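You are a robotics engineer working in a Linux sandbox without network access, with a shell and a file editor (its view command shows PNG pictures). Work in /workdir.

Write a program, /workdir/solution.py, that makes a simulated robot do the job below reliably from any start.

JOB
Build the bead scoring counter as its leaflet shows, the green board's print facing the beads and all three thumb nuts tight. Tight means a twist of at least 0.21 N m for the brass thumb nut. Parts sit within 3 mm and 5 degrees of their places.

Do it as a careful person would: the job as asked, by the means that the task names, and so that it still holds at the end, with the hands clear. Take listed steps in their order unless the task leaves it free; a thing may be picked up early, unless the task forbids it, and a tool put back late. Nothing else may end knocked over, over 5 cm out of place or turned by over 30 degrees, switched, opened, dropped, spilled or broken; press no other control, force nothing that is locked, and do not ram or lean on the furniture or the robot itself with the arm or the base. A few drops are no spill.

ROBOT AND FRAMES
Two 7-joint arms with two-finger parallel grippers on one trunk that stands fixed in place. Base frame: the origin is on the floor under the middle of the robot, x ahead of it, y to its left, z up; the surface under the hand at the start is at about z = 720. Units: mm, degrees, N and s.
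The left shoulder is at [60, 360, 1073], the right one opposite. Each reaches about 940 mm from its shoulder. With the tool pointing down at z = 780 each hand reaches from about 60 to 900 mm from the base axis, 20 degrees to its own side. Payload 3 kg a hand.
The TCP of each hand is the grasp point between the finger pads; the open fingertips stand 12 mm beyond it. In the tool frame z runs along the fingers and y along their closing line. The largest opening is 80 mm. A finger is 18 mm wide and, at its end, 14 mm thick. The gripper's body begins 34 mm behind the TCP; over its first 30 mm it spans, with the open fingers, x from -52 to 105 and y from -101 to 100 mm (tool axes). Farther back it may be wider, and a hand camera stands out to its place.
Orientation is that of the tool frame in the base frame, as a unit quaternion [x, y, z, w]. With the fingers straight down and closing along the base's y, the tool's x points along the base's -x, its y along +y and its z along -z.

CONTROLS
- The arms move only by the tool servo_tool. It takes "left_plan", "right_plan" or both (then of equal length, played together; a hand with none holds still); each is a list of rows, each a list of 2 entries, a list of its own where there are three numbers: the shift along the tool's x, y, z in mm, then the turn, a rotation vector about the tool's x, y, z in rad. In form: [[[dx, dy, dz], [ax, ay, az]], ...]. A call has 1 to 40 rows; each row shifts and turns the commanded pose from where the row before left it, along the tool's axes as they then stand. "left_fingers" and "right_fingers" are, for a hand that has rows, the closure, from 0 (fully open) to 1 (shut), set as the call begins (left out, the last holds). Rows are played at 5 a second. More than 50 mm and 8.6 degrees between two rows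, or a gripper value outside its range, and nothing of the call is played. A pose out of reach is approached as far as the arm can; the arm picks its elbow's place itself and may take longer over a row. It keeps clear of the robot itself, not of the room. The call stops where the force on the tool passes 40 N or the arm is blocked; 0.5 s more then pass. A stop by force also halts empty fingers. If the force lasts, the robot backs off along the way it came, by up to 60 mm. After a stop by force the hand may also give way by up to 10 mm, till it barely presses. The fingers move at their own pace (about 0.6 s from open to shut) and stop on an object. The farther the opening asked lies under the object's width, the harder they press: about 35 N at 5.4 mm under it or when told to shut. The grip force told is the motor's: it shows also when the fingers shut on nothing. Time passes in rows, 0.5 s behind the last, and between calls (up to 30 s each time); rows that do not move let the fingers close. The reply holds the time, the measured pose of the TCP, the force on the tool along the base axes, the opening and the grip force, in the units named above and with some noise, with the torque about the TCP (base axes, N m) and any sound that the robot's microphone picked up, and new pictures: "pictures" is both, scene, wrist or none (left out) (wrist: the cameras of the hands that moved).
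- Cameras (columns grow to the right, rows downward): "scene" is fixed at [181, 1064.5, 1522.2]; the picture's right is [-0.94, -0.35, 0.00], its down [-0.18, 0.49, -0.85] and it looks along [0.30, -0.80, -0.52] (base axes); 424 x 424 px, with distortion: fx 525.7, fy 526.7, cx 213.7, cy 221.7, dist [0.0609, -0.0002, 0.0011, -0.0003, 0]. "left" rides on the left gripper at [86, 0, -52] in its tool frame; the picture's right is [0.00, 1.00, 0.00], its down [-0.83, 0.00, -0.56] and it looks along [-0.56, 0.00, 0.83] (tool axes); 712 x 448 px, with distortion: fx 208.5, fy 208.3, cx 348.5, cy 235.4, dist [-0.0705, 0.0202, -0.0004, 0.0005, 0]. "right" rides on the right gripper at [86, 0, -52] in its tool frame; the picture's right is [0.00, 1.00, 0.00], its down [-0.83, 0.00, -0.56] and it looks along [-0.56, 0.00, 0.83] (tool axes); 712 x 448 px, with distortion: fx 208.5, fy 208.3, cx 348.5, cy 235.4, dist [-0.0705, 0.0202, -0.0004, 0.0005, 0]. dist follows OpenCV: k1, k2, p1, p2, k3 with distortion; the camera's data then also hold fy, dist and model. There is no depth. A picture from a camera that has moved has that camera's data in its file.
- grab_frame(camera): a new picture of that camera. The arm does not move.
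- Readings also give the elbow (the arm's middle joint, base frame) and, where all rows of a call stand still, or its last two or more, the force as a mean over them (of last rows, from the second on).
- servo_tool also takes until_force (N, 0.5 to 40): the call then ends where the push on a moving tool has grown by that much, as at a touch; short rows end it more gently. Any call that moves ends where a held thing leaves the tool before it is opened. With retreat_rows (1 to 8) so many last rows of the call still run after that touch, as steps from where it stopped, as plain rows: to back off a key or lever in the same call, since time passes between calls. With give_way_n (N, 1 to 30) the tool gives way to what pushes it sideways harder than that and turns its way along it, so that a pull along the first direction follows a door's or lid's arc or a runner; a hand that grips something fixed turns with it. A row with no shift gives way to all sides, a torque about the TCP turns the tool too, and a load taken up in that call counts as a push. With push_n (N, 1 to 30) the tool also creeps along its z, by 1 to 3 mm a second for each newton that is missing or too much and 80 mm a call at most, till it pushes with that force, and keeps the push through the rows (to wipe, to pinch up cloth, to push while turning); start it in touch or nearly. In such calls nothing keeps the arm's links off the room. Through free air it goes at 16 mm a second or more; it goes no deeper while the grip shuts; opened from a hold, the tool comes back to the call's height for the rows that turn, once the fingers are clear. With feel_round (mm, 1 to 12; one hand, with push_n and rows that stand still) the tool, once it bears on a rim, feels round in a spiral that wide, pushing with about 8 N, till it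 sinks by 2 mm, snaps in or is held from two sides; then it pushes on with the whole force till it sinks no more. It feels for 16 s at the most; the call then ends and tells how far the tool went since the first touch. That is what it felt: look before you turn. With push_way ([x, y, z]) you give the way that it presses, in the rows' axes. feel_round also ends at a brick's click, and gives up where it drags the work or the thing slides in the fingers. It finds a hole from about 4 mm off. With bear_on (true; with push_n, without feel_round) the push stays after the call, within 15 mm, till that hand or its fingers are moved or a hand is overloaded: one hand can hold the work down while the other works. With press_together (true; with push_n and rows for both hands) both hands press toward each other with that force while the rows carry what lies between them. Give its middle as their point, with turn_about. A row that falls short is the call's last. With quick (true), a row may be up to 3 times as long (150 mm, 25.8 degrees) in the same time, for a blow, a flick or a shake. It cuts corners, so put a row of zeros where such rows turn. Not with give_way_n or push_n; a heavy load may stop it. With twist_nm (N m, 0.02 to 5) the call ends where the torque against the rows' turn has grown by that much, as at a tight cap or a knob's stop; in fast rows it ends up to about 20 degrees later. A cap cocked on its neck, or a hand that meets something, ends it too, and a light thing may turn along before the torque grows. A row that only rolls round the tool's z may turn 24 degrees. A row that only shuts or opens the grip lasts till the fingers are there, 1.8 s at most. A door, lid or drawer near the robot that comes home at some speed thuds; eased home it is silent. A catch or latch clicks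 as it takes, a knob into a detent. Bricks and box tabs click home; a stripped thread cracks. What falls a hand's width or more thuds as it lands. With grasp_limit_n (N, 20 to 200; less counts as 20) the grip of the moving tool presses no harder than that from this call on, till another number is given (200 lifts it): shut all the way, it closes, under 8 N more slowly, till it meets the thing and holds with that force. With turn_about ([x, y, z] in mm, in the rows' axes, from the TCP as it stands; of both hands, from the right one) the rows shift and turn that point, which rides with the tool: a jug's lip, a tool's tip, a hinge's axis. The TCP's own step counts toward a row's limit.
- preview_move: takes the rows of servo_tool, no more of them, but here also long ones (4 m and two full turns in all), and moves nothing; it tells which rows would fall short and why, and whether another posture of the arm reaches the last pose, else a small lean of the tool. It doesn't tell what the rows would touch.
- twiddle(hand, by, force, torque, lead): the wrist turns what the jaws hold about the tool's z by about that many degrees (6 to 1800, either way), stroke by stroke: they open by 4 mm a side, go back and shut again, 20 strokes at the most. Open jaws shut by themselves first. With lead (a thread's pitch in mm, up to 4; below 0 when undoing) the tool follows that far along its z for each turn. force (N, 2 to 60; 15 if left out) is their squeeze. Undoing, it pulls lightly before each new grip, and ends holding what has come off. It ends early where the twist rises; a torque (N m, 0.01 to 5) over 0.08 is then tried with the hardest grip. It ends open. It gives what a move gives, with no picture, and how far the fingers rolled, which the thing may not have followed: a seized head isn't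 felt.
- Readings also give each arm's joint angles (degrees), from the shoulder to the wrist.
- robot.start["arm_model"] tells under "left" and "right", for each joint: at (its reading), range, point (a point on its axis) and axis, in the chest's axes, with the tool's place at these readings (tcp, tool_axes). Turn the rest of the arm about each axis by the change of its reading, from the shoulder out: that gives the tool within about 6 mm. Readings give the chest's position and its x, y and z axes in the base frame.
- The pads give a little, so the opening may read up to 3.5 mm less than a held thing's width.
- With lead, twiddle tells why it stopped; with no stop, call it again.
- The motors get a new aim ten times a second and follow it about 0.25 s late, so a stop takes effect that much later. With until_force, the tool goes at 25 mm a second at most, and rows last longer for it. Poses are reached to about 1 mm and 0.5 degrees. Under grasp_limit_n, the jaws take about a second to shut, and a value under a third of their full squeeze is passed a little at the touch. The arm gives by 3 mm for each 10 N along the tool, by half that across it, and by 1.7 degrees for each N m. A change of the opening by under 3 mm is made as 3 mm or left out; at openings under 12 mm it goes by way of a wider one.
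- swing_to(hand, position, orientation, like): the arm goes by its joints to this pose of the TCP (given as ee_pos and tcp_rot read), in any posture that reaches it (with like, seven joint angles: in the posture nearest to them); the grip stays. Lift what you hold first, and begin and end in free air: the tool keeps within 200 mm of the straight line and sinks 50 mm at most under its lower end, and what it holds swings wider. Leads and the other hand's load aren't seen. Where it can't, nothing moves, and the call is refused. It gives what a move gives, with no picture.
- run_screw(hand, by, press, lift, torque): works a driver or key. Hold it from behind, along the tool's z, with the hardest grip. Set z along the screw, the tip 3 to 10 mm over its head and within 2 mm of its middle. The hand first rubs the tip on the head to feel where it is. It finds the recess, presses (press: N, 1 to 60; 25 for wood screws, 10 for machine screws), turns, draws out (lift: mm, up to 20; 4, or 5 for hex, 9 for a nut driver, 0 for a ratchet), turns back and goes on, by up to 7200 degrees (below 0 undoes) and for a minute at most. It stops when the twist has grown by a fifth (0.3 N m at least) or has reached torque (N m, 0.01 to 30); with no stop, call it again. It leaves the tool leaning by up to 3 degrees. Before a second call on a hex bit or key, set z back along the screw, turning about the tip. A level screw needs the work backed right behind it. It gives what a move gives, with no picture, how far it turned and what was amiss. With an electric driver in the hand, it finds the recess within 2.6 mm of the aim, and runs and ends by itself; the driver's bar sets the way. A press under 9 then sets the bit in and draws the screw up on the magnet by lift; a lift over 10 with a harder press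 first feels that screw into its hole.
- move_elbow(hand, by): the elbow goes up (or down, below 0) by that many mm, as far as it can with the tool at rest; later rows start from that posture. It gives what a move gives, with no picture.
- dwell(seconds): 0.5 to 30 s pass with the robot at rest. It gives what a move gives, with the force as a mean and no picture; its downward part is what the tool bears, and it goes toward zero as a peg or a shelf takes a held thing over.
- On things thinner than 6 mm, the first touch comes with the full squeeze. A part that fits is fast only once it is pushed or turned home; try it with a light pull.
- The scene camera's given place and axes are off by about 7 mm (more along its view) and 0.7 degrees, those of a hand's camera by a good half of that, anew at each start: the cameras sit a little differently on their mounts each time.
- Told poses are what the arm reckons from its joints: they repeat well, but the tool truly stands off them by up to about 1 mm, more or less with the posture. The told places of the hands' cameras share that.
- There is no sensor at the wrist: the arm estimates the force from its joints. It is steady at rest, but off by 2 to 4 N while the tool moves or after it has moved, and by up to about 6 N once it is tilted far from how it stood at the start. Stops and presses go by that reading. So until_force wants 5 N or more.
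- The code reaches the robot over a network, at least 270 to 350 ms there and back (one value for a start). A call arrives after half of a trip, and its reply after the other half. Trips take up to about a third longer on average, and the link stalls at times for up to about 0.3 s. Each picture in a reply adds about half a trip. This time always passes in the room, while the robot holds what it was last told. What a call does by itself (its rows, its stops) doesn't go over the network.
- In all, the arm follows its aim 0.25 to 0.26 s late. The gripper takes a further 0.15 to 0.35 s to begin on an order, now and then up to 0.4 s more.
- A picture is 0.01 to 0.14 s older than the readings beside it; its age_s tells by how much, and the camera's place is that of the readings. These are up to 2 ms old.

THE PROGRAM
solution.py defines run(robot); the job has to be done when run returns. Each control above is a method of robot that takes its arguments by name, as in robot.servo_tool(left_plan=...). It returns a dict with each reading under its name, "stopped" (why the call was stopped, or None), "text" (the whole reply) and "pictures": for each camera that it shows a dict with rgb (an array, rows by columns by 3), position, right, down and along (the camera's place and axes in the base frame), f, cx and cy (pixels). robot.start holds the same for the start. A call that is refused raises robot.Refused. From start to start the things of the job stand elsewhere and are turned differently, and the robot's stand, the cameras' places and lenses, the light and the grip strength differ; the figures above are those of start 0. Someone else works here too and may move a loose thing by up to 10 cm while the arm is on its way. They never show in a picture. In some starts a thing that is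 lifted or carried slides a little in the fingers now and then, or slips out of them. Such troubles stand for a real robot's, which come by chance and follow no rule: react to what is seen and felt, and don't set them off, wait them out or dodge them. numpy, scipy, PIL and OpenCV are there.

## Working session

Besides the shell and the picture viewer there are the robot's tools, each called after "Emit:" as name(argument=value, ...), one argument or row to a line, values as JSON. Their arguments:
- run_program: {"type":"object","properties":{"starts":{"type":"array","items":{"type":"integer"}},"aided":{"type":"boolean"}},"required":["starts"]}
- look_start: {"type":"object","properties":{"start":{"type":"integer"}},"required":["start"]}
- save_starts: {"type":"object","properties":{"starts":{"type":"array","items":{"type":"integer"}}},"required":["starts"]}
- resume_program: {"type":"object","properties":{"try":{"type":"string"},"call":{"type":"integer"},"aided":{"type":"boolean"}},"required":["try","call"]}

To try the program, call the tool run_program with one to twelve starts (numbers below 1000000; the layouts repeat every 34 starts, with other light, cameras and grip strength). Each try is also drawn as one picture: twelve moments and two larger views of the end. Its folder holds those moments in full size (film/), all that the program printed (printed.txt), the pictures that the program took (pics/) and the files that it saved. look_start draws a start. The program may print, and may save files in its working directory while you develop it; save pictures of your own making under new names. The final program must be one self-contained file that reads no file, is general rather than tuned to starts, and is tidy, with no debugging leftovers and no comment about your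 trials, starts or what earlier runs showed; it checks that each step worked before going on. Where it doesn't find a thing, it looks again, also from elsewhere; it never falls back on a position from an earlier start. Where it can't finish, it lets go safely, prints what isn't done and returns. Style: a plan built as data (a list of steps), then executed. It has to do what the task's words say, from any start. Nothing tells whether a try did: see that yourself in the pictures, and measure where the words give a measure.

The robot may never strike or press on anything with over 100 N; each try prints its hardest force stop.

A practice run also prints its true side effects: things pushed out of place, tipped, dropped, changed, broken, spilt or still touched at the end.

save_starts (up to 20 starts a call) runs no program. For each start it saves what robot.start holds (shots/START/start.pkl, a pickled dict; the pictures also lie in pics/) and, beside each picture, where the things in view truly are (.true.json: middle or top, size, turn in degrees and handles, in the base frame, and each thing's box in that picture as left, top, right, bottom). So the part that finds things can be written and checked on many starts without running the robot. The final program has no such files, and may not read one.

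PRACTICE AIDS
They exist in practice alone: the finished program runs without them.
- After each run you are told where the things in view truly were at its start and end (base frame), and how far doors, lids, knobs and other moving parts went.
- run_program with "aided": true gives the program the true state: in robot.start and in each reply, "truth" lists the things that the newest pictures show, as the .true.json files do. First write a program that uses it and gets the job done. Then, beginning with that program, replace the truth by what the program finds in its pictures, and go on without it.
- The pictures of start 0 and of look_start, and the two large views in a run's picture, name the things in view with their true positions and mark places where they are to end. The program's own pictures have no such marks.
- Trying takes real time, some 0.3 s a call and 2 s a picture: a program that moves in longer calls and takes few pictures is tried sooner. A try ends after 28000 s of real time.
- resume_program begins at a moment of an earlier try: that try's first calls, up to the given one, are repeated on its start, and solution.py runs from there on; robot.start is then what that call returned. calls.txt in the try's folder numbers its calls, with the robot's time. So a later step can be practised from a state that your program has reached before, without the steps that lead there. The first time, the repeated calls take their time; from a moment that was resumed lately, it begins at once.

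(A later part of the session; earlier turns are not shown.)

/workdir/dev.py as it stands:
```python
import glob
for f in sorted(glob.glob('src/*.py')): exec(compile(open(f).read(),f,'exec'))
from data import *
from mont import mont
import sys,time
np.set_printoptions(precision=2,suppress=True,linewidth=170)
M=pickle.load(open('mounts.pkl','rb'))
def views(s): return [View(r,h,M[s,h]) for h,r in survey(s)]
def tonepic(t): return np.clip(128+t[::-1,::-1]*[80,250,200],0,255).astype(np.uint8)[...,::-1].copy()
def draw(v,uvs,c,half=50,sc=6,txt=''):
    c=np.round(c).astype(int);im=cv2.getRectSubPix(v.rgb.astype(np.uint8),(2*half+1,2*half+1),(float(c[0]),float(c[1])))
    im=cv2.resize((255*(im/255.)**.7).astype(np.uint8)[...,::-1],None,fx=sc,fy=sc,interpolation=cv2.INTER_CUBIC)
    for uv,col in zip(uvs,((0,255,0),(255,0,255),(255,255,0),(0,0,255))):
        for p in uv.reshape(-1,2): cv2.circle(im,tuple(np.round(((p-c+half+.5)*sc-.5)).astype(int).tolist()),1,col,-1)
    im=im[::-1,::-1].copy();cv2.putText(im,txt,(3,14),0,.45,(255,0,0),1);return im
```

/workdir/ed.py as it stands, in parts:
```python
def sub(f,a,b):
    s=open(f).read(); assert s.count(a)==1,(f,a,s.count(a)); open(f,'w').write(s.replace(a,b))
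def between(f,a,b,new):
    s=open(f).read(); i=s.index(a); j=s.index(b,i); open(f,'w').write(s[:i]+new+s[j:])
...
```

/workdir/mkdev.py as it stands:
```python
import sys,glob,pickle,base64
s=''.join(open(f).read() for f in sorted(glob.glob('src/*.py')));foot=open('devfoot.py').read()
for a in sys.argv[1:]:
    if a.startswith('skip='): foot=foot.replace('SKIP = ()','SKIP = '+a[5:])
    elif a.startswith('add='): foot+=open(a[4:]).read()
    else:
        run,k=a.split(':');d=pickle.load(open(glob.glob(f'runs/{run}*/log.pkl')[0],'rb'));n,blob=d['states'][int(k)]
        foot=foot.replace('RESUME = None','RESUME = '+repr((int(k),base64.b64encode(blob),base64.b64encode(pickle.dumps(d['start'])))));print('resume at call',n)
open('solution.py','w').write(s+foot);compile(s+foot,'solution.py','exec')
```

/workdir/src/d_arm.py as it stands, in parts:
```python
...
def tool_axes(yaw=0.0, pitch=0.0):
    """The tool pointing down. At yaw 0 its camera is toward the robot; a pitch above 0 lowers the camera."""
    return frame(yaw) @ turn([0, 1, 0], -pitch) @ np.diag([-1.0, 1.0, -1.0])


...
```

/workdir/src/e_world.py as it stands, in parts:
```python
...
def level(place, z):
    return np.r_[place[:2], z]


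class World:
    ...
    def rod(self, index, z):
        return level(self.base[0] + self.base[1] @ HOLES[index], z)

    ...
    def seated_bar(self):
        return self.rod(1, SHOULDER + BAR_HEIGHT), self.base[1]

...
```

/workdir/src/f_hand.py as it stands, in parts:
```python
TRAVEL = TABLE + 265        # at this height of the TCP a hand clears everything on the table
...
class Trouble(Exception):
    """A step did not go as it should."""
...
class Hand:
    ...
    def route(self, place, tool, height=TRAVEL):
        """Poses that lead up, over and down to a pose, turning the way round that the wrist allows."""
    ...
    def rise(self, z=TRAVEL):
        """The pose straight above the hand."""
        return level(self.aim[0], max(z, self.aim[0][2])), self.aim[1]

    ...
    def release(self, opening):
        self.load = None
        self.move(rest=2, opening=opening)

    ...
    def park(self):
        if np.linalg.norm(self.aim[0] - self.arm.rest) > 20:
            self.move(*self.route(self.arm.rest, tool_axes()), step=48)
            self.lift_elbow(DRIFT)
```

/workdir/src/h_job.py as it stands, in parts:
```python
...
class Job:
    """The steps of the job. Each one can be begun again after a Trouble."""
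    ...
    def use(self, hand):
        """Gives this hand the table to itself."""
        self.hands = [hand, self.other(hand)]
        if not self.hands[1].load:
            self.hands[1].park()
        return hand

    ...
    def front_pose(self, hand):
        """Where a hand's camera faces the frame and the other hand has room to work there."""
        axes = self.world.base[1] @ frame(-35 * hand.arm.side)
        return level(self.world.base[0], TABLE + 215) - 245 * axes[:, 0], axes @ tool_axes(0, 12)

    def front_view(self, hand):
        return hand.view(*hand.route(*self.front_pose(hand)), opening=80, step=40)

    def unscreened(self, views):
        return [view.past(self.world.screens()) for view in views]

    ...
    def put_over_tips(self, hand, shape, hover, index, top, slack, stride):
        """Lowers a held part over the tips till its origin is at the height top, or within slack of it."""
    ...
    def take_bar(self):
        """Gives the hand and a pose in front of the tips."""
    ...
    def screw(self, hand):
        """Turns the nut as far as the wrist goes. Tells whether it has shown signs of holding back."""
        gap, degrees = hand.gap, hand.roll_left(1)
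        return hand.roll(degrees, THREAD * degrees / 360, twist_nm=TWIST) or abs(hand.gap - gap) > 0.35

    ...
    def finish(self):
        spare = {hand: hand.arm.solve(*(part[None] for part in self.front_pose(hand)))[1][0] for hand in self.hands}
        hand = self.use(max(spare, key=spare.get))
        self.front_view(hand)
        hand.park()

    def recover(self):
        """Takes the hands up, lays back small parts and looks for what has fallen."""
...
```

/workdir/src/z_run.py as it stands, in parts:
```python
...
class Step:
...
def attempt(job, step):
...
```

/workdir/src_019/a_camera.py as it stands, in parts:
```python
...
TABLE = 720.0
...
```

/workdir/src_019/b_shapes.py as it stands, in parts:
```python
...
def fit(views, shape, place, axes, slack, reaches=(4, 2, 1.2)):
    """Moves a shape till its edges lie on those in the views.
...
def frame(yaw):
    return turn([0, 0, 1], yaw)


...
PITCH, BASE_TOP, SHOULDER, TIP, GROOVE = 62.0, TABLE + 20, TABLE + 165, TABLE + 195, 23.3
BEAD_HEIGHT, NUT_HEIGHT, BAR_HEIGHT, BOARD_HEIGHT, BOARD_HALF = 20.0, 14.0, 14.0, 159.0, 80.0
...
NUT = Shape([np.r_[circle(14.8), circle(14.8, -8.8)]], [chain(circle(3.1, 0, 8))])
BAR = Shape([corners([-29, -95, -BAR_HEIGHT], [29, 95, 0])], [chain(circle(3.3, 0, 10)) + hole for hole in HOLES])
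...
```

```bash
cd /workdir && sed -n 331,520p src/h_job.py; cat src/z_run.py; cat devfoot.py; cat lg.py ed.py
```

```text
        hand.move(hand.rise(), step=15)
        world.board = self.sight_board(watcher.view(), goal, 2)
        watcher.park()
        if world.board[0][2] > BOARD_TOP + 4:
            raise Trouble("the board is not down in its groove")
        world.board_in = True

    def seat_board(self, hand, offset):
        """Feels for the groove with a corner of the board, then swings the rest in. Tells whether it went down."""
        place, axes = self.world.seated_board()
        end = np.sign((hand.pose[0] - hand.part[0]) @ axes[:, 1])
        rim, corner = level(place + offset * axes[:, 0], BASE_TOP + BOARD_HEIGHT), (0, end * BOARD_HALF, -BOARD_HEIGHT)
        inward, leaning, upright = -28 * end, entry_tilt(end), entry_tilt(end, 0)

        def tool_at(x, z, tilt):
            return hand.pose_for(eased((rim, axes), corner, (x, inward, z), tilt))

        def lower(x, tilt):
            """Gives the height over the rim at which the corner comes to rest."""
            hand.move(tool_at(x, -6, tilt), step=0.8, until_force=7)
            return hand.pose[0][2] - tool_at(x, 0, tilt)[0][2]

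        hand.move(tool_at(3, 9, leaning), tool_at(-2.5, 4, leaning), step=4, angle=2)
        touch = lower(-2.5, leaning)
        if touch > -4:
            rim = rim + touch * UP
            hand.ease_in((rim, axes), corner, [((-2.5, inward, -1), leaning), ((6, inward, -1), leaning),
                                               ((1.5, inward, -1.5), upright)])
            if lower(0.5, upright) > -3.5:
                return False
        hand.ease_in((rim, axes), corner, [((0, inward, -5), upright), ((0, 2 * end, -4), (-3 * end, 0, 0)),
                                           ((0, 2 * end, -4), (0, 0, 0)), ((0, 0, -21), (0, -1.7, 0))])
        return hand.part[0][2] < BOARD_TOP + 5

    def sight_board(self, view, expected, lean):
        """The pose of the board over the frame, where it may lean by so many degrees."""
        *board, share = fit_board(view.past(self.world.bead_columns()), expected, [lean, 5, 3, 3, lean / 2, 0])
        if share < 0.25:
            raise Trouble("the board is not to be seen at the frame")
        return board

    # The bar

    def take_bar(self):
        """Gives the hand and a pose in front of the tips."""
        world, opening = self.world, GRIPS["bar"].opening
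        world.bar = world.bar or find_bar(self.unscreened(self.look_round(SURVEY)))
        if not world.bar:
            raise Trouble("the bar is not to be seen")
        if plan_bar(world, self.hands).room < ENOUGH:
            self.bring_into_open([item for item in world.loose if inside(world.bar, item.place, 85, 40)])
        carry, planned = plan_bar(world, self.hands), world.bar
        if carry.room < LEAST:
            raise Trouble("no hand gets at the bar")
        hand, (place, tool) = self.use(carry.hand), carry.pick
        self.sight_bar(hand.view(*hand.route(level(place, TRAVEL), tool), opening=opening, step=48))
        hand.lift_elbow()
        self.sight_bar(hand.view((place + 70 * UP, tool)))
        hand.descend(*carried(carry.pick, planned, world.bar))
        hand.grip("bar")
        axes = frame(lean_and_yaw(hand.pose[1])[1] + 90)
        hand.carry("bar", (hand.pose[0] + axes @ ((world.bar[0] - hand.pose[0]) @ axes * [0, 1, 1]), axes))
        world.bar = None
        return hand, (level(carry.put[0] - 60 * world.base[1][:, 0], place[2] + TIP + 10 - TABLE), carry.put[1])

    def sight_bar(self, view):
        world = self.world
        *bar, share = fit(self.unscreened([view]), BAR, *world.bar, SLIDE_AND_TURN, (6, 4, 2, 1.2))
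        world.bar = bar if share > 0.55 else None
        if not world.bar:
            raise Trouble("the bar has been moved")

    def place_bar(self):
        hand, hover = self.take_bar()
        self.put_over_tips(hand, BAR, hover, 1, SHOULDER + BAR_HEIGHT - 3, 6, 0.9)
        hand.release(68)
        self.world.bar_on = True
        top, _, share = fit([hand.view(hand.rise(), step=15)], BAR, *self.world.seated_bar(), [1.5, 1.5, 3, 2, 2, 1])
        if share < 0.6 or top[2] > SHOULDER + BAR_HEIGHT + 2.5:
            raise Trouble("the bar is not down on the rods' shoulders")

    # The nuts

    def place_nut(self, index):
        if not self.world.nuts_on[index]:
            hand, hover = self.fetch("nut", index)
            self.put_over_tips(hand, NUT, hover, index, TIP + 2, 6, 0.9)
            hand.load, self.world.nuts_on[index] = None, True
            self.screw(hand)
            hand.release(40)
        self.tighten_nut(index)

    def screw(self, hand):
        """Turns the nut as far as the wrist goes. Tells whether it has shown signs of holding back."""
        gap, degrees = hand.gap, hand.roll_left(1)
        return hand.roll(degrees, THREAD * degrees / 360, twist_nm=TWIST) or abs(hand.gap - gap) > 0.35

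    def tighten_nut(self, index):
        world = self.world
        put = at_rod(world, index, "nut")
        hand = self.use(max(self.hands, key=lambda hand: min(put(hand, 0)[1], ENOUGH)))
        (place, tool), low, holding_back = put(hand, 0)[0], SHOULDER + BAR_HEIGHT + grasp_height(0), False
        top = self.sight_nut(hand, index, (level(place, TIP + 40), tool))
        hand.descend(level(top, low), tool)
        for _ in range(18):
            if hand.gap > 35 or hand.roll_left(1) < 100:
                if hand.gap < 35:
                    hand.release(40)
                hand.roll(-hand.roll_left(-1), hand.aim[0][2] - low)
                hand.grip("nut", NUT_SQUEEZE)
            if holding_back and self.holds_fast(hand):
                hand.release(40)
                hand.view(hand.rise(TIP + 40), step=10)
                return
            holding_back = self.screw(hand)
        raise Trouble("the nut does not draw tight")

    def sight_nut(self, hand, index, pose):
        """The middle of the top of the nut on a rod."""
        for shift in ([0, 0, 0], [-20, 0, 25]):
            view = hand.view(*hand.route(pose[0] + shift, pose[1], TIP + 40), opening=40, step=20)
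            top, _, share = best_fit([view], NUT, [self.world.rod(index, TIP + z) for z in (-2, 1, 4)], np.eye(3),
                                     [1.5, 1.5, 1.5, 0, 0, 0])
            if share > 0.35:
                return top
        self.world.nuts_on[index] = False
        raise Trouble("the nut is not on the rod")

    def holds_fast(self, hand):
        """Turns on in steps. A tight nut stays behind, and its knurls work the fingers open and shut again."""
        worked = 0
        for step in range(8):
            gap = hand.gap
            hand.roll(12)
            worked += abs(hand.gap - gap) * (abs(hand.gap - gap) > 0.15)
            if worked > 2 or (step >= 3 and worked < 0.5):
                break
        return worked > 2

    # The end, and what follows a Trouble

    def right_board(self):
        """The board has play in its groove. The fingers lean it back, then ease it forward to just past upright."""
        world, hand = self.world, self.use(max(self.hands, key=lambda hand: hand.arm.side))
        edge = level(world.base[0] + world.base[1] @ [GROOVE, BOARD_HALF + 3, 0], SHOULDER - 23)
        tool, stop = world.base[1] @ tool_axes(90, -80), 1.5

        def beside(x, away=0):
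            return edge + x * world.base[1][:, 0] - away * tool[:, 2], tool

        view = hand.view(*hand.route(*beside(-35, 40)), opening=26, step=30)
        for allowed in np.linspace(1.3, 2.2, 10):       # one degree puts the board's middle 1.3 mm out
            lean = board_lean(view, world.seated_bar())
            if lean is None or abs(lean) < allowed:
                break
            stop -= 0.6 * (lean > 0)
            hand.move(beside(0, 40), step=15)
            hand.move(beside(0), step=5, until_force=8)
            hand.move(beside(hand.gap / 2 + 3.5), beside(9 - hand.gap / 2), step=3)
            hand.move(beside(stop - hand.gap / 2), step=1, rest=1)
            view = hand.view(beside(0), beside(0, 40), beside(-35, 40), step=8)
        else:
            raise Trouble("the board leans")
        if lean is None:
            raise Trouble("the edge of the board is not to be seen")

    def finish(self):
        spare = {hand: hand.arm.solve(*(part[None] for part in self.front_pose(hand)))[1][0] for hand in self.hands}
        hand = self.use(max(spare, key=spare.get))
        self.front_view(hand)
        hand.park()

    def recover(self):
        """Takes the hands up, lays back small parts and looks for what has fallen."""
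        for hand in self.hands:
            hand.withdraw()
        for hand in self.hands:
            if hand.load and hand.load.kind not in ("board", "frame"):
                self.set_down(hand, *hand.load.origin)
        if self.world.leaflet:
            self.take_stock()

    def give_up(self):
        """Puts back what the hands hold and takes them away."""
        for hand in list(self.hands):
            with contextlib.suppress(Trouble):
                hand.withdraw()
                if hand.load:
                    self.set_down(hand, *hand.load.origin)
                hand.park()


@dataclass
class Step:
    name: str
    action: object
    arguments: tuple = ()
    tries: int = 6


RODS = ("left", "middle", "right")
PLAN = [
    Step("find the parts", Job.survey, tries=3),
    Step("bring awkward parts into the open", Job.clear_awkward),
    *[Step(f"{colour} bead {number} on the {RODS[index]} rod", Job.thread_bead, (colour, index, number))
      for colour, index in HOME_ROD.items() for number in (1, 2, 3, 4)],
    *[Step(f"black bead on the {rod} rod", Job.thread_bead, ("black", index, 5)) for index, rod in enumerate(RODS)],
    Step("bring awkward nuts into the open", Job.clear_awkward),
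    Step("board in the groove", Job.place_board, tries=3),
    Step("bar on the rods", Job.place_bar, tries=4),
    *[Step(f"nut tight on the {rod} rod", Job.place_nut, (index,), 4) for index, rod in enumerate(RODS)],
    Step("board upright", Job.right_board, tries=3),
    Step("check the counter", Job.finish, tries=2),
]


def attempt(job, step):
    for number in range(step.tries):
        try:
            job.retrying = number > 0
            if job.retrying:
                job.recover()
            step.action(job, *step.arguments)
            return True
        except Trouble as trouble:
            print(f"{step.name}: {trouble}")
    return False


def run(robot):
    job = Job(robot)
    for number, step in enumerate(PLAN):
        if not attempt(job, step):
            job.give_up()
            print("Not done:", "; ".join(rest.name for rest in PLAN[number:]))
            return
    print("The counter is built.")


# ---- development only ----
import pickle, sys, time, base64, traceback
np.set_printoptions(precision=2, suppress=True, linewidth=200)
class Spy:
    def __init__(s, robot):
        s.r, s.start, s.Refused, s.log, s.n, s.t = robot, robot.start, robot.Refused, [], 0, 0
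    def __getattr__(s, name):
        def call(**k):
            r = getattr(s.r, name)(**k); s.n += 1; s.t = r.get('time_s', s.t)
            f, st = sys._getframe(1), []
            while f and f.f_code.co_name not in ('run', 'attempt'): st.append(f.f_code.co_name); f = f.f_back
            d = {a: b for a, b in r.items() if a not in ('pictures', 'truth')}
            d['pictures'] = {h: {a: b for a, b in c.items() if a != 'rgb'} for h, c in (r.get('pictures') or {}).items()}
            d['jpg'] = {h: cv2.imencode('.jpg', np.asarray(c['rgb'])[..., ::-1], [cv2.IMWRITE_JPEG_QUALITY, 96, cv2.IMWRITE_JPEG_SAMPLING_FACTOR, cv2.IMWRITE_JPEG_SAMPLING_FACTOR_444])[1] for h, c in (r.get('pictures') or {}).items()}
            s.log.append(dict(n=s.n, name=name, stack=st[::-1], args={a: (len(b) if a.endswith('plan') else b) for a, b in k.items()}, reply=d, step=s.step, real=time.time(), cpu=time.process_time()))
            return r
        return call
def dump(job):
    return pickle.dumps(dict(world=dict(vars(job.world), loose=[(i.kind, i.place) for i in job.world.loose]),
        hands={h.name: (h.mount, h.aim, None) for h in job.hands}, order=job.hands[0].name,
        job={k: v for k, v in vars(job).items() if k not in ('world', 'hands', 'left', 'right', 'robot')}))
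def load(job, blob):
    d = pickle.loads(blob); vars(job.world).update(d['world']); job.world.loose = [Loose(*i) for i in d['world']['loose']]
    for h in job.hands: h.mount, h.aim, _ = d['hands'][h.name]
    job.hands.sort(key=lambda h: h.name != d['order']); vars(job).update(d['job'])
RESUME = None
_attempt, _run, _Job = attempt, run, Job
def attempt(job, step):
    spy = job.robot; k = PLAN.index(step)
    if RESUME and k < RESUME[0] or k in SKIP: return True
    if RESUME and k == RESUME[0]: load(job, base64.b64decode(RESUME[1]))
    spy.step = k; spy.states[k] = (spy.n, dump(job))
    return _attempt(job, step)
SKIP = ()
def run(robot):
    spy = Spy(robot); spy.states = {}; spy.step = -1
    if RESUME: spy.start = dict(pickle.loads(base64.b64decode(RESUME[2])), **{k: v for k, v in robot.start.items() if k != 'arm_model' and 'ee_pos' not in k and 'tcp_rot' not in k}); spy.now = robot.start
    try: _run(spy)
    except Exception: traceback.print_exc(file=sys.stdout)
    print('calls', spy.n, 't', spy.t, 'heard', [(e['n'], e['reply']['heard']) for e in spy.log if e['reply'].get('heard') and 'thread_bead' not in e['stack'][:1] or e['reply'].get('heard') and e['stack'][1] != 'release'])
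    pickle.dump(dict(log=spy.log, states=spy.states, start={k: v for k, v in spy.start.items() if k not in ('pictures', 'truth')}), open('log.pkl', 'wb'))
if True:
    _init = Hand.__init__
    def __init(self, robot, name):
        _init(self, robot, name)
        if RESUME: self.reply = robot.now
    Hand.__init__ = __init
from dev import *
import types
class Log:
    def __init__(s, pref):
        s.dir=glob.glob(f'runs/{pref}*')[0] if not glob.glob(f'runs/{pref}') else f'runs/{pref}'
        d=pickle.load(open(s.dir+'/log.pkl','rb')); s.log={e['n']:e for e in d['log']}; s.states=d['states']; s.start=d['start']
    def state(s,k=None):
        d=pickle.loads(s.states[max(s.states) if k is None else k][1]); w=World(); vars(w).update(d['world']); w.loose=[Loose(*i) for i in d['world']['loose']]
        return w,d
    def mount(s,h): return s.state()[1]['hands'][h][0]
    def reply(s,n):
        r=dict(s.log[n]['reply']); r['pictures']={h:dict(c,rgb=cv2.imdecode(r['jpg'][h],1)[...,::-1].copy()) for h,c in r['pictures'].items()}; return r
    def view(s,n,h=None):
        r=s.reply(n); h=h or next(iter(r['pictures'])); return View(r,h,s.mount(h))
    def pics(s,step=None,fn=None): return [n for n,e in s.log.items() if e['reply']['pictures'] and (step is None or e['step']==step) and (fn is None or fn in e['stack'])]
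    def show(s,a,b):
        for n in range(a,b+1):
            if n not in s.log: continue
            e=s.log[n];r=e['reply'];h='left' if 'left_plan' in e['args'] or e['args'].get('hand')=='left' else 'right'
            print(n,round(r['time_s']),'/'.join(x for x in e['stack'] if x not in('play','move'))[-44:],h[0],np.round(r[h+'_ee_pos'],1),'gap',r[h+'_finger_gap'],'F',r[h+'_force'],'T',r[h+'_wrist_torque'],'PIC' if r['pictures'] else '',(r['stopped'] or '')[:50])
def bgr(v): return v.rgb.astype(np.uint8)[...,::-1].copy()
def over(v,shape,pose,col=(0,255,0),im=None):
    im=bgr(v) if im is None else im
    for p in v.project(pose[0]+shape.edges(v,*pose).mean(1)@pose[1].T): cv2.circle(im,tuple(np.round(p).astype(int).tolist()),1,col,-1)
    return im
def sub(f,a,b):
    s=open(f).read(); assert s.count(a)==1,(f,a,s.count(a)); open(f,'w').write(s.replace(a,b))
def between(f,a,b,new):
    s=open(f).read(); i=s.index(a); j=s.index(b,i); open(f,'w').write(s[:i]+new+s[j:])
A,B,C,D,E,H,G,J,Z=['src/'+n+'.py' for n in 'a_camera b_shapes c_find d_arm e_world f_hand g_plan h_job z_run'.split()]
```

```bash
cd /workdir && cp -r src src_021 && cat > /tmp/e.py <<'EOF'
import sys; sys.path.insert(0,'/workdir')
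from ed import *
between(J,'    def place_bar(self):','    # The nuts','''    def shows_bar(self, hand):
        """Looks whether the bar lies on the shoulders of the rods."""
        seat = self.world.seated_bar()
        for shift in (0, 60):
            view = hand.view(*hand.route(level(seat[0] - [shift, 0, 0], TRAVEL), tool_axes(0) if shift else hand.aim[1]), step=25)
            top, _, share = fit([view], BAR, *seat, [1.5, 1.5, 3, 2, 2, 1])
            if share > 0.6 and top[2] < seat[0][2] + 2.5:
                return True
        return False

    def place_bar(self):
        """Puts the bar on the rods, unless it has come to lie there at an earlier attempt."""
        if not (self.retrying and self.shows_bar(self.use(self.hands[0]))):
            hand, hover = self.take_bar()
            self.put_over_tips(hand, BAR, hover, 1, SHOULDER + BAR_HEIGHT - 3, 6, 0.9)
            hand.release(68)
            if not self.shows_bar(hand):
                raise Trouble("the bar is not down on the rods' shoulders")
        self.world.bar_on = True

''')
sub(J,'''                hand.release(40)
                hand.view(hand.rise(TIP + 40), step=10)
                return
''','''                hand.release(40)
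                break
''')
sub(J,'''            holding_back = self.screw(hand)
        raise Trouble("the nut does not draw tight")
''','''            holding_back = self.screw(hand)
        else:
            raise Trouble("the nut does not draw tight")
        seat = world.rod(index, SHOULDER + BAR_HEIGHT + NUT_HEIGHT)
        top, _, share = fit([hand.view(hand.rise(TIP + 40), step=10)], NUT, seat, np.eye(3), [1.5, 1.5, 1.5, 0, 0, 0])
        if share > 0.35 and top[2] > seat[2] + 2.5:
            raise Trouble("the nut has jammed above the bar")
''')
between(J,'    def finish(self):','    def recover(self):','''    def clear_hands(self):
        for hand in self.hands:
            hand.park()

''')
sub(Z,'Step("check the counter", Job.finish, tries=2)','Step("hands clear", Job.clear_hands, tries=2)')
EOF
python /tmp/e.py && cat t24.py fake.py | head -120; grep -n "front_pose\|front_view" src/*.py
```

```text
from fake import *
import dev,fake
dev.fit_board=lambda v,e,s:(*e,1.);dev.shows_blank=lambda *a:False
dev.fit=lambda v,sh,p,a,*k:(p,a,1.)
dev.best_fit=lambda v,sh,pl,ax,sl:(pl[1],ax,1.)
dev.table_tone=lambda rgb:rgb
Job.note_rounds=lambda *a:None
for s in F:
    rb,job=mk(s);rb.verbose=False;rb.w=3.4;job.world.stacks=[5,5,5];job.world.loose=job.world.of_kind('nut')
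    print('start',s,job.world.base[0].round(),job.world.board[0].round(),round(yaw_of(job.world.board[1])),[(lean_and_yaw(p[1]),(p[0]-job.world.board[0]).round(),round(r)) for p,r in [plan_board(job.world,job.hands[1],False)]])
    try:
        job.place_board();rb.w=57.9;job.place_bar();job.right_board();job.finish()
    except Trouble as e: print('   ',e)
# a kinematic stand-in, for catching slips of the pen before a real run
from dev import *
S=pickle.load(open('shots/0/start.pkl','rb'));F=pickle.load(open('found.pkl','rb'))
class Refused(Exception): pass
class Fake:
    Refused=Refused
    def __init__(s): s.start=S; s.r={k:v for k,v in S.items() if k!='pictures'}; s.r['stopped']=None; s.arms={h:Arm(S,h) for h in SIDE}; s.n=0;s.w=28.2;s.verbose=True;s.t=0
    def servo_tool(s,pictures='none',**k):
        r=s.r=dict(s.r);s.n+=1
        for h in SIDE:
            if h+'_plan' in k:
                p,R=tool_pose(r,h)
                for d,a in k[h+'_plan']:
                    assert np.linalg.norm(d)<50.01 and (np.degrees(np.linalg.norm(a))<8.6 or np.linalg.norm(a[:2])<1e-6 and np.degrees(abs(a[2]))<24.01),(d,a)
                    p=p+R@d;R=R@Rotation.from_rotvec(a).as_matrix()
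                s.t+=.2*len(k[h+'_plan'])+.9
                r[h+'_ee_pos']=p;r[h+'_tcp_rot']=Rotation.from_matrix(R).as_quat();a,sp=s.arms[h].solve(p[None],R[None]);r[h+'_joint angles']=a[0]
                if h+'_fingers' in k: r[h+'_finger_gap']=80*(1-k[h+'_fingers']) or s.w
                c=dict(S['pictures'][h]);p0,R0=tool_pose(S,h)
                c['position']=p+R@R0.T@(c['position']-p0)
                for n in('right','down','along'): c[n]=R@R0.T@c[n]
                r['pictures']={h:c}
                if s.verbose or sp[0]<1.5: print(s.n,sys._getframe(3).f_code.co_name,h[0],len(k[h+'_plan']),p,lean_and_yaw(R)[0],round(lean_and_yaw(R)[1]),a[0].round(),sp.round())
        return r
def mk(s):
    rb=Fake();job=Job(rb);vars(job.world).update(F[s]);job.world.loose=[Loose(i.kind,i.place) if hasattr(i,'kind') else i for i in job.world.loose];job.note_board(job.world.board);return rb,job
src/h_job.py:60:    def front_pose(self, hand):
src/h_job.py:65:    def front_view(self, hand):
src/h_job.py:66:        return hand.view(*hand.route(*self.front_pose(hand)), opening=80, step=40)
src/h_job.py:320:        view = self.front_view(watcher)
```

```bash
cd /workdir && cat > /tmp/e.py <<'EOF'
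import sys; sys.path.insert(0,'/workdir')
from ed import *
sub(J,'''        for shift in (0, 60):
            view = hand.view(*hand.route(level(seat[0] - [shift, 0, 0], TRAVEL), tool_axes(0) if shift else hand.aim[1]), step=25)
            top, _, share = fit([view], BAR, *seat, [1.5, 1.5, 3, 2, 2, 1])
''','''        for pose in (hand.rise(), (level(seat[0], TRAVEL), tool_axes())):
            top, _, share = fit([hand.view(*hand.route(*pose), step=20)], BAR, *seat, [1.5, 1.5, 3, 2, 2, 1])
''')
sub(J,'''        if not (self.retrying and self.shows_bar(self.use(self.hands[0]))):
''','''        if self.world.bar or not self.shows_bar(self.use(self.hands[0])):
''')
between(J,'    def front_pose(self, hand):','    def unscreened','''    def front_view(self, hand):
        """Looks at the frame from in front, where the other hand has room to work at it."""
        axes = self.world.base[1] @ frame(-35 * hand.arm.side)
        place = level(self.world.base[0], TABLE + 215) - 245 * axes[:, 0]
        return hand.view(*hand.route(place, axes @ tool_axes(0, 12)), opening=80, step=40)

''')
EOF
python /tmp/e.py && sed -i 's/job.finish()/job.clear_hands()/' t24.py && timeout 550 python t24.py 2>&1 | cut -c1-170 | grep -v "^start" | head -30; python mkdev.py; free -m; df -h /workdir | tail -1; du -sh runs
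```

```text
               total        used        free      shared  buff/cache   available
Mem:            3984         340        3425          13         441        3643
Swap:              0           0           0
/dev/vda        252G  2.6G   79G   4% /
1000M	runs
```

Emit:
run_program(
  starts=[34,38,43,58,50,36,44,45],
)

```text
start 34: the program ran to its end; ended at 1498 s after 541 calls; force stops 1, the hardest at 60 N; side effects: none; picture: runs/024_start34/film.png
truly, at the start (base frame, mm): white score bead middle [602.0, 223.0, 730.0], turned 18.0 degrees; white score bead middle [438.0, 64.0, 730.0], turned -150.0 degrees; white score bead middle [780.0, 88.0, 730.0], turned -118.0 degrees; white score bead middle [750.0, 1.0, 730.0], turned -81.0 degrees; black score bead middle [548.0, 147.0, 730.0], turned -44.0 degrees; yellow score bead middle [571.0, -113.0, 730.0], turned 28.0 degrees; yellow score bead middle [722.0, -75.0, 730.0], turned -163.0 degrees; yellow score bead middle [485.0, 161.0, 730.0], turned -172.0 degrees; yellow score bead middle [668.0, 239.0, 730.0], turned 15.0 degrees; black score bead middle [539.0, -8.0, 730.0], turned 22.0 degrees; red score bead middle [858.0, 298.0, 730.0], turned -164.0 degrees; red score bead middle [777.0, 193.0, 730.0], turned -141.0 degrees; red score bead middle [448.0, -163.0, 730.0], turned -84.0 degrees; red score bead middle [668.0, 162.0, 730.0], turned 43.0 degrees; black score bead middle [785.0, 317.0, 730.0], turned 65.0 degrees; green back board middle [773.0, -231.0, 803.0], turned -89.0 degrees
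truly, at the end (base frame, mm): white score bead middle [650.0, 73.0, 750.0], turned 14.0 degrees; white score bead middle [651.0, 73.0, 770.0], turned 179.0 degrees; white score bead middle [651.0, 73.0, 810.0], turned -129.0 degrees; white score bead middle [651.0, 74.0, 790.0], turned 111.0 degrees; black score bead middle [650.0, 11.0, 830.0], turned -26.0 degrees; yellow score bead middle [650.0, 12.0, 770.0], turned 27.0 degrees; yellow score bead middle [650.0, 11.0, 810.0], turned 38.0 degrees; yellow score bead middle [650.0, 11.0, 790.0], turned 167.0 degrees; yellow score bead middle [650.0, 11.0, 750.0], turned 15.0 degrees; black score bead middle [651.0, -51.0, 830.0], turned -9.0 degrees; red score bead middle [651.0, -51.0, 770.0], turned -23.0 degrees; red score bead middle [651.0, -51.0, 790.0], turned 7.0 degrees; red score bead middle [651.0, -51.0, 750.0], turned -83.0 degrees; red score bead middle [651.0, -51.0, 810.0], turned 173.0 degrees; black score bead middle [650.0, 73.0, 830.0], turned 65.0 degrees; green back board middle [674.0, 11.0, 804.0], turned -90.0 degrees
bring awkward parts into the open: stopped in row 5 (left hand): the force on the tool passed its limit at 60 N (the readings are from after the stop); the commanded pose is now the measured one
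bring awkward parts into the open: the frame does not go back into the jig
The counter is built.
calls 541 t 1498.0 heard []

start 38: the program ran to its end; ended at 1418 s after 522 calls; force stops 0; side effects: none; picture: runs/024_start38/film.png
truly, at the start (base frame, mm): white score bead middle [703.0, 82.0, 730.0], turned -15.0 degrees; white score bead middle [524.0, 82.0, 730.0], turned 118.0 degrees; white score bead middle [324.0, 181.0, 730.0], turned 80.0 degrees; white score bead middle [626.0, 203.0, 730.0], turned -51.0 degrees; black score bead middle [411.0, 290.0, 730.0], turned -135.0 degrees; yellow score bead middle [408.0, -46.0, 730.0], turned -129.0 degrees; yellow score bead middle [415.0, -135.0, 730.0], turned -124.0 degrees; yellow score bead middle [669.0, 289.0, 730.0], turned 89.0 degrees; yellow score bead middle [706.0, 212.0, 730.0], turned -46.0 degrees; black score bead middle [464.0, 189.0, 730.0], turned 67.0 degrees; red score bead middle [741.0, 290.0, 730.0], turned -80.0 degrees; red score bead middle [449.0, 108.0, 730.0], turned 63.0 degrees; red score bead middle [409.0, 45.0, 730.0], turned -102.0 degrees; red score bead middle [531.0, 171.0, 730.0], turned -155.0 degrees; black score bead middle [771.0, 58.0, 730.0], turned -111.0 degrees; green back board middle [725.0, -216.0, 803.0], turned -83.0 degrees
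truly, at the end (base frame, mm): white score bead middle [600.0, 75.0, 790.0], turned 103.0 degrees; white score bead middle [600.0, 74.0, 810.0], turned 93.0 degrees; white score bead middle [600.0, 75.0, 750.0], turned 80.0 degrees; white score bead middle [600.0, 74.0, 770.0], turned 150.0 degrees; black score bead middle [600.0, 74.0, 830.0], turned -135.0 degrees; yellow score bead middle [599.0, 12.0, 750.0], turned -129.0 degrees; yellow score bead middle [600.0, 12.0, 790.0], turned -151.0 degrees; yellow score bead middle [600.0, 12.0, 770.0], turned 55.0 degrees; yellow score bead middle [600.0, 12.0, 810.0], turned -46.0 degrees; black score bead middle [600.0, 12.0, 830.0], turned 65.0 degrees; red score bead middle [600.0, -51.0, 790.0], turned -100.0 degrees; red score bead middle [600.0, -49.0, 770.0], turned 64.0 degrees; red score bead middle [600.0, -50.0, 750.0], turned -54.0 degrees; red score bead middle [600.0, -50.0, 810.0], turned -149.0 degrees; black score bead middle [600.0, -50.0, 830.0], turned -131.0 degrees; green back board middle [622.0, 12.0, 804.0], turned -90.0 degrees
nut tight on the middle rod: it has slipped out of the fingers
nut tight on the right rod: it has slipped out of the fingers
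The counter is built.
calls 522 t 1417.4 heard [(347, 'thud'), (441, 'thud')]

start 43: the program ran to its end; ended at 1621 s after 559 calls; force stops 0; side effects: none; picture: runs/024_start43/film.png
truly, at the start (base frame, mm): white score bead middle [841.0, -101.0, 730.0], turned 1.0 degrees; white score bead middle [575.0, -115.0, 730.0], turned 134.0 degrees; white score bead middle [686.0, 206.0, 730.0], turned 152.0 degrees; white score bead middle [419.0, 18.0, 730.0], turned 19.0 degrees; black score bead middle [635.0, 64.0, 730.0], turned -179.0 degrees; yellow score bead middle [569.0, 133.0, 730.0], turned -13.0 degrees; yellow score bead middle [468.0, -365.0, 730.0], turned -41.0 degrees; yellow score bead middle [506.0, -55.0, 730.0], turned 177.0 degrees; yellow score bead middle [799.0, 45.0, 730.0], turned -32.0 degrees; black score bead middle [716.0, 75.0, 730.0], turned -9.0 degrees; red score bead middle [518.0, 29.0, 730.0], turned 178.0 degrees; red score bead middle [618.0, 194.0, 730.0], turned -62.0 degrees; red score bead middle [769.0, -187.0, 730.0], turned -144.0 degrees; red score bead middle [471.0, 184.0, 730.0], turned 21.0 degrees; black score bead middle [578.0, -198.0, 730.0], turned -84.0 degrees; green back board middle [786.0, -333.0, 803.0], turned -93.0 degrees
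truly, at the end (base frame, mm): white score bead middle [650.0, -26.0, 790.0], turned -19.0 degrees; white score bead middle [650.0, -26.0, 810.0], turned 117.0 degrees; white score bead middle [650.0, -26.0, 770.0], turned 147.0 degrees; white score bead middle [650.0, -26.0, 750.0], turned 26.0 degrees; black score bead middle [650.0, -88.0, 830.0], turned -59.0 degrees; yellow score bead middle [650.0, -88.0, 750.0], turned -14.0 degrees; yellow score bead middle [650.0, -87.0, 790.0], turned -49.0 degrees; yellow score bead middle [650.0, -88.0, 770.0], turned 177.0 degrees; yellow score bead middle [650.0, -88.0, 810.0], turned 86.0 degrees; black score bead middle [650.0, -150.0, 830.0], turned 24.0 degrees; red score bead middle [650.0, -149.0, 770.0], turned 177.0 degrees; red score bead middle [650.0, -150.0, 790.0], turned -63.0 degrees; red score bead middle [650.0, -150.0, 810.0], turned 137.0 degrees; red score bead middle [650.0, -149.0, 750.0], turned 21.0 degrees; black score bead middle [650.0, -26.0, 830.0], turned -153.0 degrees; green back board middle [677.0, -88.0, 804.0], turned -90.0 degrees
white bead 3 on the left rod: it is not there
nut tight on the right rod: it has slipped out of the fingers
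nut tight on the right rod: it has slipped out of the fingers
nut tight on the right rod: it is not there
nut tight on the right rod: it is not there
Not done: nut tight on the right rod; board upright; hands clear
calls 559 t 1620.8 heard [(442, 'thud'), (473, 'thud')]

start 58: the program ran to its end; ended at 1654 s after 560 calls; force stops 0; side effects: none; picture: runs/024_start58/film.png
truly, at the start (base frame, mm): white score bead middle [666.0, 292.0, 730.0], turned 3.0 degrees; white score bead middle [727.0, 250.0, 730.0], turned 179.0 degrees; white score bead middle [452.0, 82.0, 730.0], turned 5.0 degrees; white score bead middle [766.0, -27.0, 730.0], turned 15.0 degrees; black score bead middle [506.0, -114.0, 730.0], turned -54.0 degrees; yellow score bead middle [728.0, -113.0, 730.0], turned -147.0 degrees; yellow score bead middle [482.0, -362.0, 730.0], turned -126.0 degrees; yellow score bead middle [739.0, 56.0, 730.0], turned 48.0 degrees; yellow score bead middle [899.0, 213.0, 730.0], turned -59.0 degrees; black score bead middle [610.0, 152.0, 730.0], turned 133.0 degrees; red score bead middle [814.0, 140.0, 730.0], turned -112.0 degrees; red score bead middle [544.0, 183.0, 730.0], turned -126.0 degrees; red score bead middle [519.0, -261.0, 730.0], turned 178.0 degrees; red score bead middle [821.0, -101.0, 730.0], turned -4.0 degrees; black score bead middle [499.0, -44.0, 730.0], turned -74.0 degrees; green back board middle [826.0, -281.0, 803.0], turned -85.0 degrees
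truly, at the end (base frame, mm): white score bead middle [650.0, 24.0, 790.0], turned 6.0 degrees; white score bead middle [650.0, 24.0, 750.0], turned -162.0 degrees; white score bead middle [650.0, 24.0, 770.0], turned -68.0 degrees; white score bead middle [650.0, 24.0, 810.0], turned 15.0 degrees; black score bead middle [650.0, 24.0, 830.0], turned -47.0 degrees; yellow score bead middle [650.0, -38.0, 790.0], turned 45.0 degrees; yellow score bead middle [650.0, -37.0, 750.0], turned -97.0 degrees; yellow score bead middle [650.0, -38.0, 770.0], turned 169.0 degrees; yellow score bead middle [649.0, -38.0, 810.0], turned -10.0 degrees; black score bead middle [649.0, -38.0, 830.0], turned 122.0 degrees; red score bead middle [649.0, -100.0, 750.0], turned -103.0 degrees; red score bead middle [649.0, -100.0, 770.0], turned -127.0 degrees; red score bead middle [649.0, -100.0, 790.0], turned 177.0 degrees; red score bead middle [649.0, -100.0, 810.0], turned -22.0 degrees; black score bead middle [649.0, -100.0, 830.0], turned -75.0 degrees; green back board middle [670.0, -38.0, 804.0], turned -90.0 degrees
bring awkward parts into the open: the hand has met something
bring awkward parts into the open: it is not there
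The counter is built.
calls 560 t 1653.8 heard []

start 50: the program ran to its end; ended at 1659 s after 529 calls; force stops 0; side effects: none; picture: runs/024_start50/film.png
truly, at the start (base frame, mm): white score bead middle [782.0, -109.0, 730.0], turned -81.0 degrees; white score bead middle [472.0, 209.0, 730.0], turned -77.0 degrees; white score bead middle [861.0, 43.0, 730.0], turned -176.0 degrees; white score bead middle [779.0, 72.0, 730.0], turned -36.0 degrees; black score bead middle [530.0, -8.0, 730.0], turned 150.0 degrees; yellow score bead middle [541.0, -297.0, 730.0], turned -12.0 degrees; yellow score bead middle [513.0, -175.0, 730.0], turned 147.0 degrees; yellow score bead middle [863.0, -42.0, 730.0], turned 28.0 degrees; yellow score bead middle [580.0, -74.0, 730.0], turned -64.0 degrees; black score bead middle [715.0, 110.0, 730.0], turned 71.0 degrees; red score bead middle [683.0, 186.0, 730.0], turned 56.0 degrees; red score bead middle [615.0, 263.0, 730.0], turned 107.0 degrees; red score bead middle [634.0, -193.0, 730.0], turned 173.0 degrees; red score bead middle [599.0, 51.0, 730.0], turned -3.0 degrees; black score bead middle [611.0, 162.0, 730.0], turned -5.0 degrees; green back board middle [846.0, -251.0, 803.0], turned -103.0 degrees
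truly, at the end (base frame, mm): white score bead middle [700.0, 24.0, 770.0], turned -84.0 degrees; white score bead middle [700.0, 24.0, 750.0], turned -77.0 degrees; white score bead middle [700.0, 23.0, 810.0], turned 24.0 degrees; white score bead middle [700.0, 24.0, 790.0], turned -167.0 degrees; black score bead middle [699.0, -38.0, 830.0], turned 151.0 degrees; yellow score bead middle [700.0, -38.0, 790.0], turned -14.0 degrees; yellow score bead middle [700.0, -38.0, 770.0], turned 147.0 degrees; yellow score bead middle [700.0, -39.0, 810.0], turned -119.0 degrees; yellow score bead middle [700.0, -38.0, 750.0], turned -64.0 degrees; black score bead middle [700.0, -100.0, 830.0], turned -159.0 degrees; red score bead middle [700.0, -100.0, 810.0], turned 57.0 degrees; red score bead middle [700.0, -100.0, 790.0], turned 108.0 degrees; red score bead middle [701.0, -100.0, 750.0], turned -114.0 degrees; red score bead middle [700.0, -100.0, 770.0], turned 6.0 degrees; black score bead middle [700.0, 24.0, 830.0], turned -5.0 degrees; green back board middle [720.0, -39.0, 804.0], turned -90.0 degrees
bring awkward parts into the open: it is not there
The counter is built.
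calls 529 t 1658.4 heard []

start 36: the program ran to its end; ended at 479 s after 181 calls; force stops 0; side effects: none; picture: runs/024_start36/film.png
truly, at the start (base frame, mm): white score bead middle [631.0, 133.0, 730.0], turned -102.0 degrees; white score bead middle [522.0, 158.0, 730.0], turned 115.0 degrees; white score bead middle [745.0, -106.0, 730.0], turned 150.0 degrees; white score bead middle [773.0, 85.0, 730.0], turned -83.0 degrees; black score bead middle [419.0, 19.0, 730.0], turned -61.0 degrees; yellow score bead middle [681.0, -82.0, 730.0], turned -157.0 degrees; yellow score bead middle [358.0, -237.0, 730.0], turned 126.0 degrees; yellow score bead middle [365.0, 211.0, 730.0], turned 85.0 degrees; yellow score bead middle [674.0, 70.0, 730.0], turned 2.0 degrees; black score bead middle [461.0, -160.0, 730.0], turned -124.0 degrees; red score bead middle [512.0, 17.0, 730.0], turned 160.0 degrees; red score bead middle [752.0, 182.0, 730.0], turned -133.0 degrees; red score bead middle [483.0, -224.0, 730.0], turned 141.0 degrees; red score bead middle [745.0, 24.0, 730.0], turned 21.0 degrees; black score bead middle [377.0, 94.0, 730.0], turned -129.0 degrees; green back board middle [759.0, -280.0, 803.0], turned -94.0 degrees
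truly, at the end (base frame, mm): white score bead middle [600.0, 24.0, 750.0], turned -162.0 degrees; white score bead middle [600.0, 24.0, 770.0], turned 115.0 degrees; white score bead middle [600.0, 24.0, 810.0], turned 146.0 degrees; white score bead middle [600.0, 23.0, 790.0], turned -58.0 degrees; black score bead middle [419.0, 19.0, 730.0], turned -61.0 degrees; yellow score bead middle [681.0, -82.0, 730.0], turned -157.0 degrees; yellow score bead middle [277.0, -247.0, 730.0], turned 125.0 degrees; yellow score bead middle [600.0, -38.0, 750.0], turned 85.0 degrees; yellow score bead middle [674.0, 70.0, 730.0], turned 2.0 degrees; black score bead middle [461.0, -160.0, 730.0], turned -124.0 degrees; red score bead middle [512.0, 17.0, 730.0], turned 160.0 degrees; red score bead middle [752.0, 182.0, 730.0], turned -133.0 degrees; red score bead middle [483.0, -224.0, 730.0], turned 141.0 degrees; red score bead middle [745.0, 24.0, 730.0], turned 21.0 degrees; black score bead middle [377.0, 94.0, 730.0], turned -129.0 degrees; green back board middle [759.0, -280.0, 803.0], turned -94.0 degrees
yellow bead 1 on the middle rod: it is not there
yellow bead 2 on the middle rod: the arm fell short
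yellow bead 2 on the middle rod: the arm fell short
yellow bead 2 on the middle rod: the arm fell short
yellow bead 2 on the middle rod: the arm fell short
yellow bead 2 on the middle rod: the arm fell short
yellow bead 2 on the middle rod: the arm fell short
Not done: yellow bead 2 on the middle rod; yellow bead 3 on the middle rod; yellow bead 4 on the middle rod; red bead 1 on the right rod; red bead 2 on the right rod; red bead 3 on the right rod; red bead 4 on the right rod; black bead on the left rod; black bead on the middle rod; black bead on the right rod; bring awkward nuts into the open; board in the groove; bar on the rods; nut tight on the left rod; nut tight on the middle rod; nut tight on the right rod; board upright; hands clear
calls 181 t 479.3 heard []

start 44: the program ran to its end; ended at 301 s after 96 calls; force stops 0; side effects: none; picture: runs/024_start44/film.png
truly, at the start (base frame, mm): white score bead middle [503.0, 97.0, 730.0], turned 117.0 degrees; white score bead middle [434.0, 140.0, 730.0], turned -122.0 degrees; white score bead middle [723.0, 226.0, 730.0], turned -82.0 degrees; white score bead middle [659.0, 190.0, 730.0], turned 16.0 degrees; black score bead middle [763.0, 128.0, 730.0], turned 131.0 degrees; yellow score bead middle [449.0, -113.0, 730.0], turned -51.0 degrees; yellow score bead middle [432.0, -274.0, 730.0], turned -49.0 degrees; yellow score bead middle [681.0, 37.0, 730.0], turned 10.0 degrees; yellow score bead middle [578.0, 230.0, 730.0], turned -90.0 degrees; black score bead middle [350.0, 182.0, 730.0], turned -171.0 degrees; red score bead middle [744.0, 20.0, 730.0], turned -118.0 degrees; red score bead middle [645.0, 116.0, 730.0], turned 167.0 degrees; red score bead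 middle [684.0, -46.0, 730.0], turned -47.0 degrees; red score bead middle [822.0, 218.0, 730.0], turned -16.0 degrees; black score bead middle [506.0, -38.0, 730.0], turned 115.0 degrees; green back board middle [750.0, -274.0, 803.0], turned -100.0 degrees
truly, at the end (base frame, mm): white score bead middle [503.0, 97.0, 730.0], turned 117.0 degrees; white score bead middle [434.0, 140.0, 730.0], turned -122.0 degrees; white score bead middle [723.0, 226.0, 730.0], turned -82.0 degrees; white score bead middle [659.0, 190.0, 730.0], turned 16.0 degrees; black score bead middle [763.0, 128.0, 730.0], turned 131.0 degrees; yellow score bead middle [449.0, -113.0, 730.0], turned -51.0 degrees; yellow score bead middle [432.0, -274.0, 730.0], turned -49.0 degrees; yellow score bead middle [681.0, 37.0, 730.0], turned 10.0 degrees; yellow score bead middle [578.0, 230.0, 730.0], turned -90.0 degrees; black score bead middle [350.0, 182.0, 730.0], turned -171.0 degrees; red score bead middle [744.0, 20.0, 730.0], turned -118.0 degrees; red score bead middle [645.0, 116.0, 730.0], turned 167.0 degrees; red score bead middle [684.0, -46.0, 730.0], turned -47.0 degrees; red score bead middle [822.0, 218.0, 730.0], turned -16.0 degrees; black score bead middle [506.0, -38.0, 730.0], turned 115.0 degrees; green back board middle [750.0, -274.0, 803.0], turned -100.0 degrees
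find the parts: the frame or the board is not to be seen
find the parts: the frame or the board is not to be seen
find the parts: the frame or the board is not to be seen
Not done: find the parts; bring awkward parts into the open; white bead 1 on the left rod; white bead 2 on the left rod; white bead 3 on the left rod; white bead 4 on the left rod; yellow bead 1 on the middle rod; yellow bead 2 on the middle rod; yellow bead 3 on the middle rod; yellow bead 4 on the middle rod; red bead 1 on the right rod; red bead 2 on the right rod; red bead 3 on the right rod; red bead 4 on the right rod; black bead on the left rod; black bead on the middle rod; black bead on the right rod; bring awkward nuts into the open; board in the groove; bar on the rods; nut tight on the left rod; nut tight on the middle rod; nut tight on the right rod; board upright; hands clear
calls 96 t 301.2 heard []

start 45: the program ran to its end; ended at 1200 s after 420 calls; force stops 0; side effects: none; picture: runs/024_start45/film.png
truly, at the start (base frame, mm): white score bead middle [652.0, 175.0, 730.0], turned 121.0 degrees; white score bead middle [599.0, 275.0, 730.0], turned 160.0 degrees; white score bead middle [504.0, 140.0, 730.0], turned 14.0 degrees; white score bead middle [780.0, 71.0, 730.0], turned -88.0 degrees; black score bead middle [532.0, -51.0, 730.0], turned -84.0 degrees; yellow score bead middle [378.0, -327.0, 730.0], turned -33.0 degrees; yellow score bead middle [476.0, -160.0, 730.0], turned -109.0 degrees; yellow score bead middle [786.0, 296.0, 730.0], turned -69.0 degrees; yellow score bead middle [784.0, 204.0, 730.0], turned 170.0 degrees; black score bead middle [663.0, 306.0, 730.0], turned -25.0 degrees; red score bead middle [681.0,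 -43.0, 730.0], turned -107.0 degrees; red score bead middle [470.0, 6.0, 730.0], turned 76.0 degrees; red score bead middle [356.0, -192.0, 730.0], turned -175.0 degrees; red score bead middle [526.0, 45.0, 730.0], turned 8.0 degrees; black score bead middle [711.0, 90.0, 730.0], turned 119.0 degrees; green back board middle [718.0, -201.0, 803.0], turned -92.0 degrees
truly, at the end (base frame, mm): white score bead middle [600.0, 74.0, 750.0], turned 71.0 degrees; white score bead middle [600.0, 74.0, 790.0], turned 161.0 degrees; white score bead middle [600.0, 74.0, 810.0], turned 50.0 degrees; white score bead middle [600.0, 74.0, 770.0], turned -65.0 degrees; black score bead middle [599.0, -50.0, 830.0], turned -53.0 degrees; yellow score bead middle [600.0, 12.0, 810.0], turned -32.0 degrees; yellow score bead middle [601.0, 12.0, 790.0], turned -109.0 degrees; yellow score bead middle [600.0, 12.0, 750.0], turned -49.0 degrees; yellow score bead middle [600.0, 12.0, 770.0], turned -150.0 degrees; black score bead middle [600.0, 74.0, 830.0], turned -29.0 degrees; red score bead middle [600.0, -50.0, 810.0], turned -165.0 degrees; red score bead middle [599.0, -50.0, 750.0], turned 56.0 degrees; red score bead middle [599.0, -50.0, 770.0], turned -177.0 degrees; red score bead middle [600.0, -50.0, 790.0], turned 68.0 degrees; black score bead middle [600.0, 12.0, 830.0], turned 78.0 degrees; green back board middle [623.0, 12.0, 804.0], turned -90.0 degrees
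white bead 1 on the left rod: it has slipped out of the fingers
The counter is built.
calls 420 t 1199.7 heard [(23, 'thud')]
```

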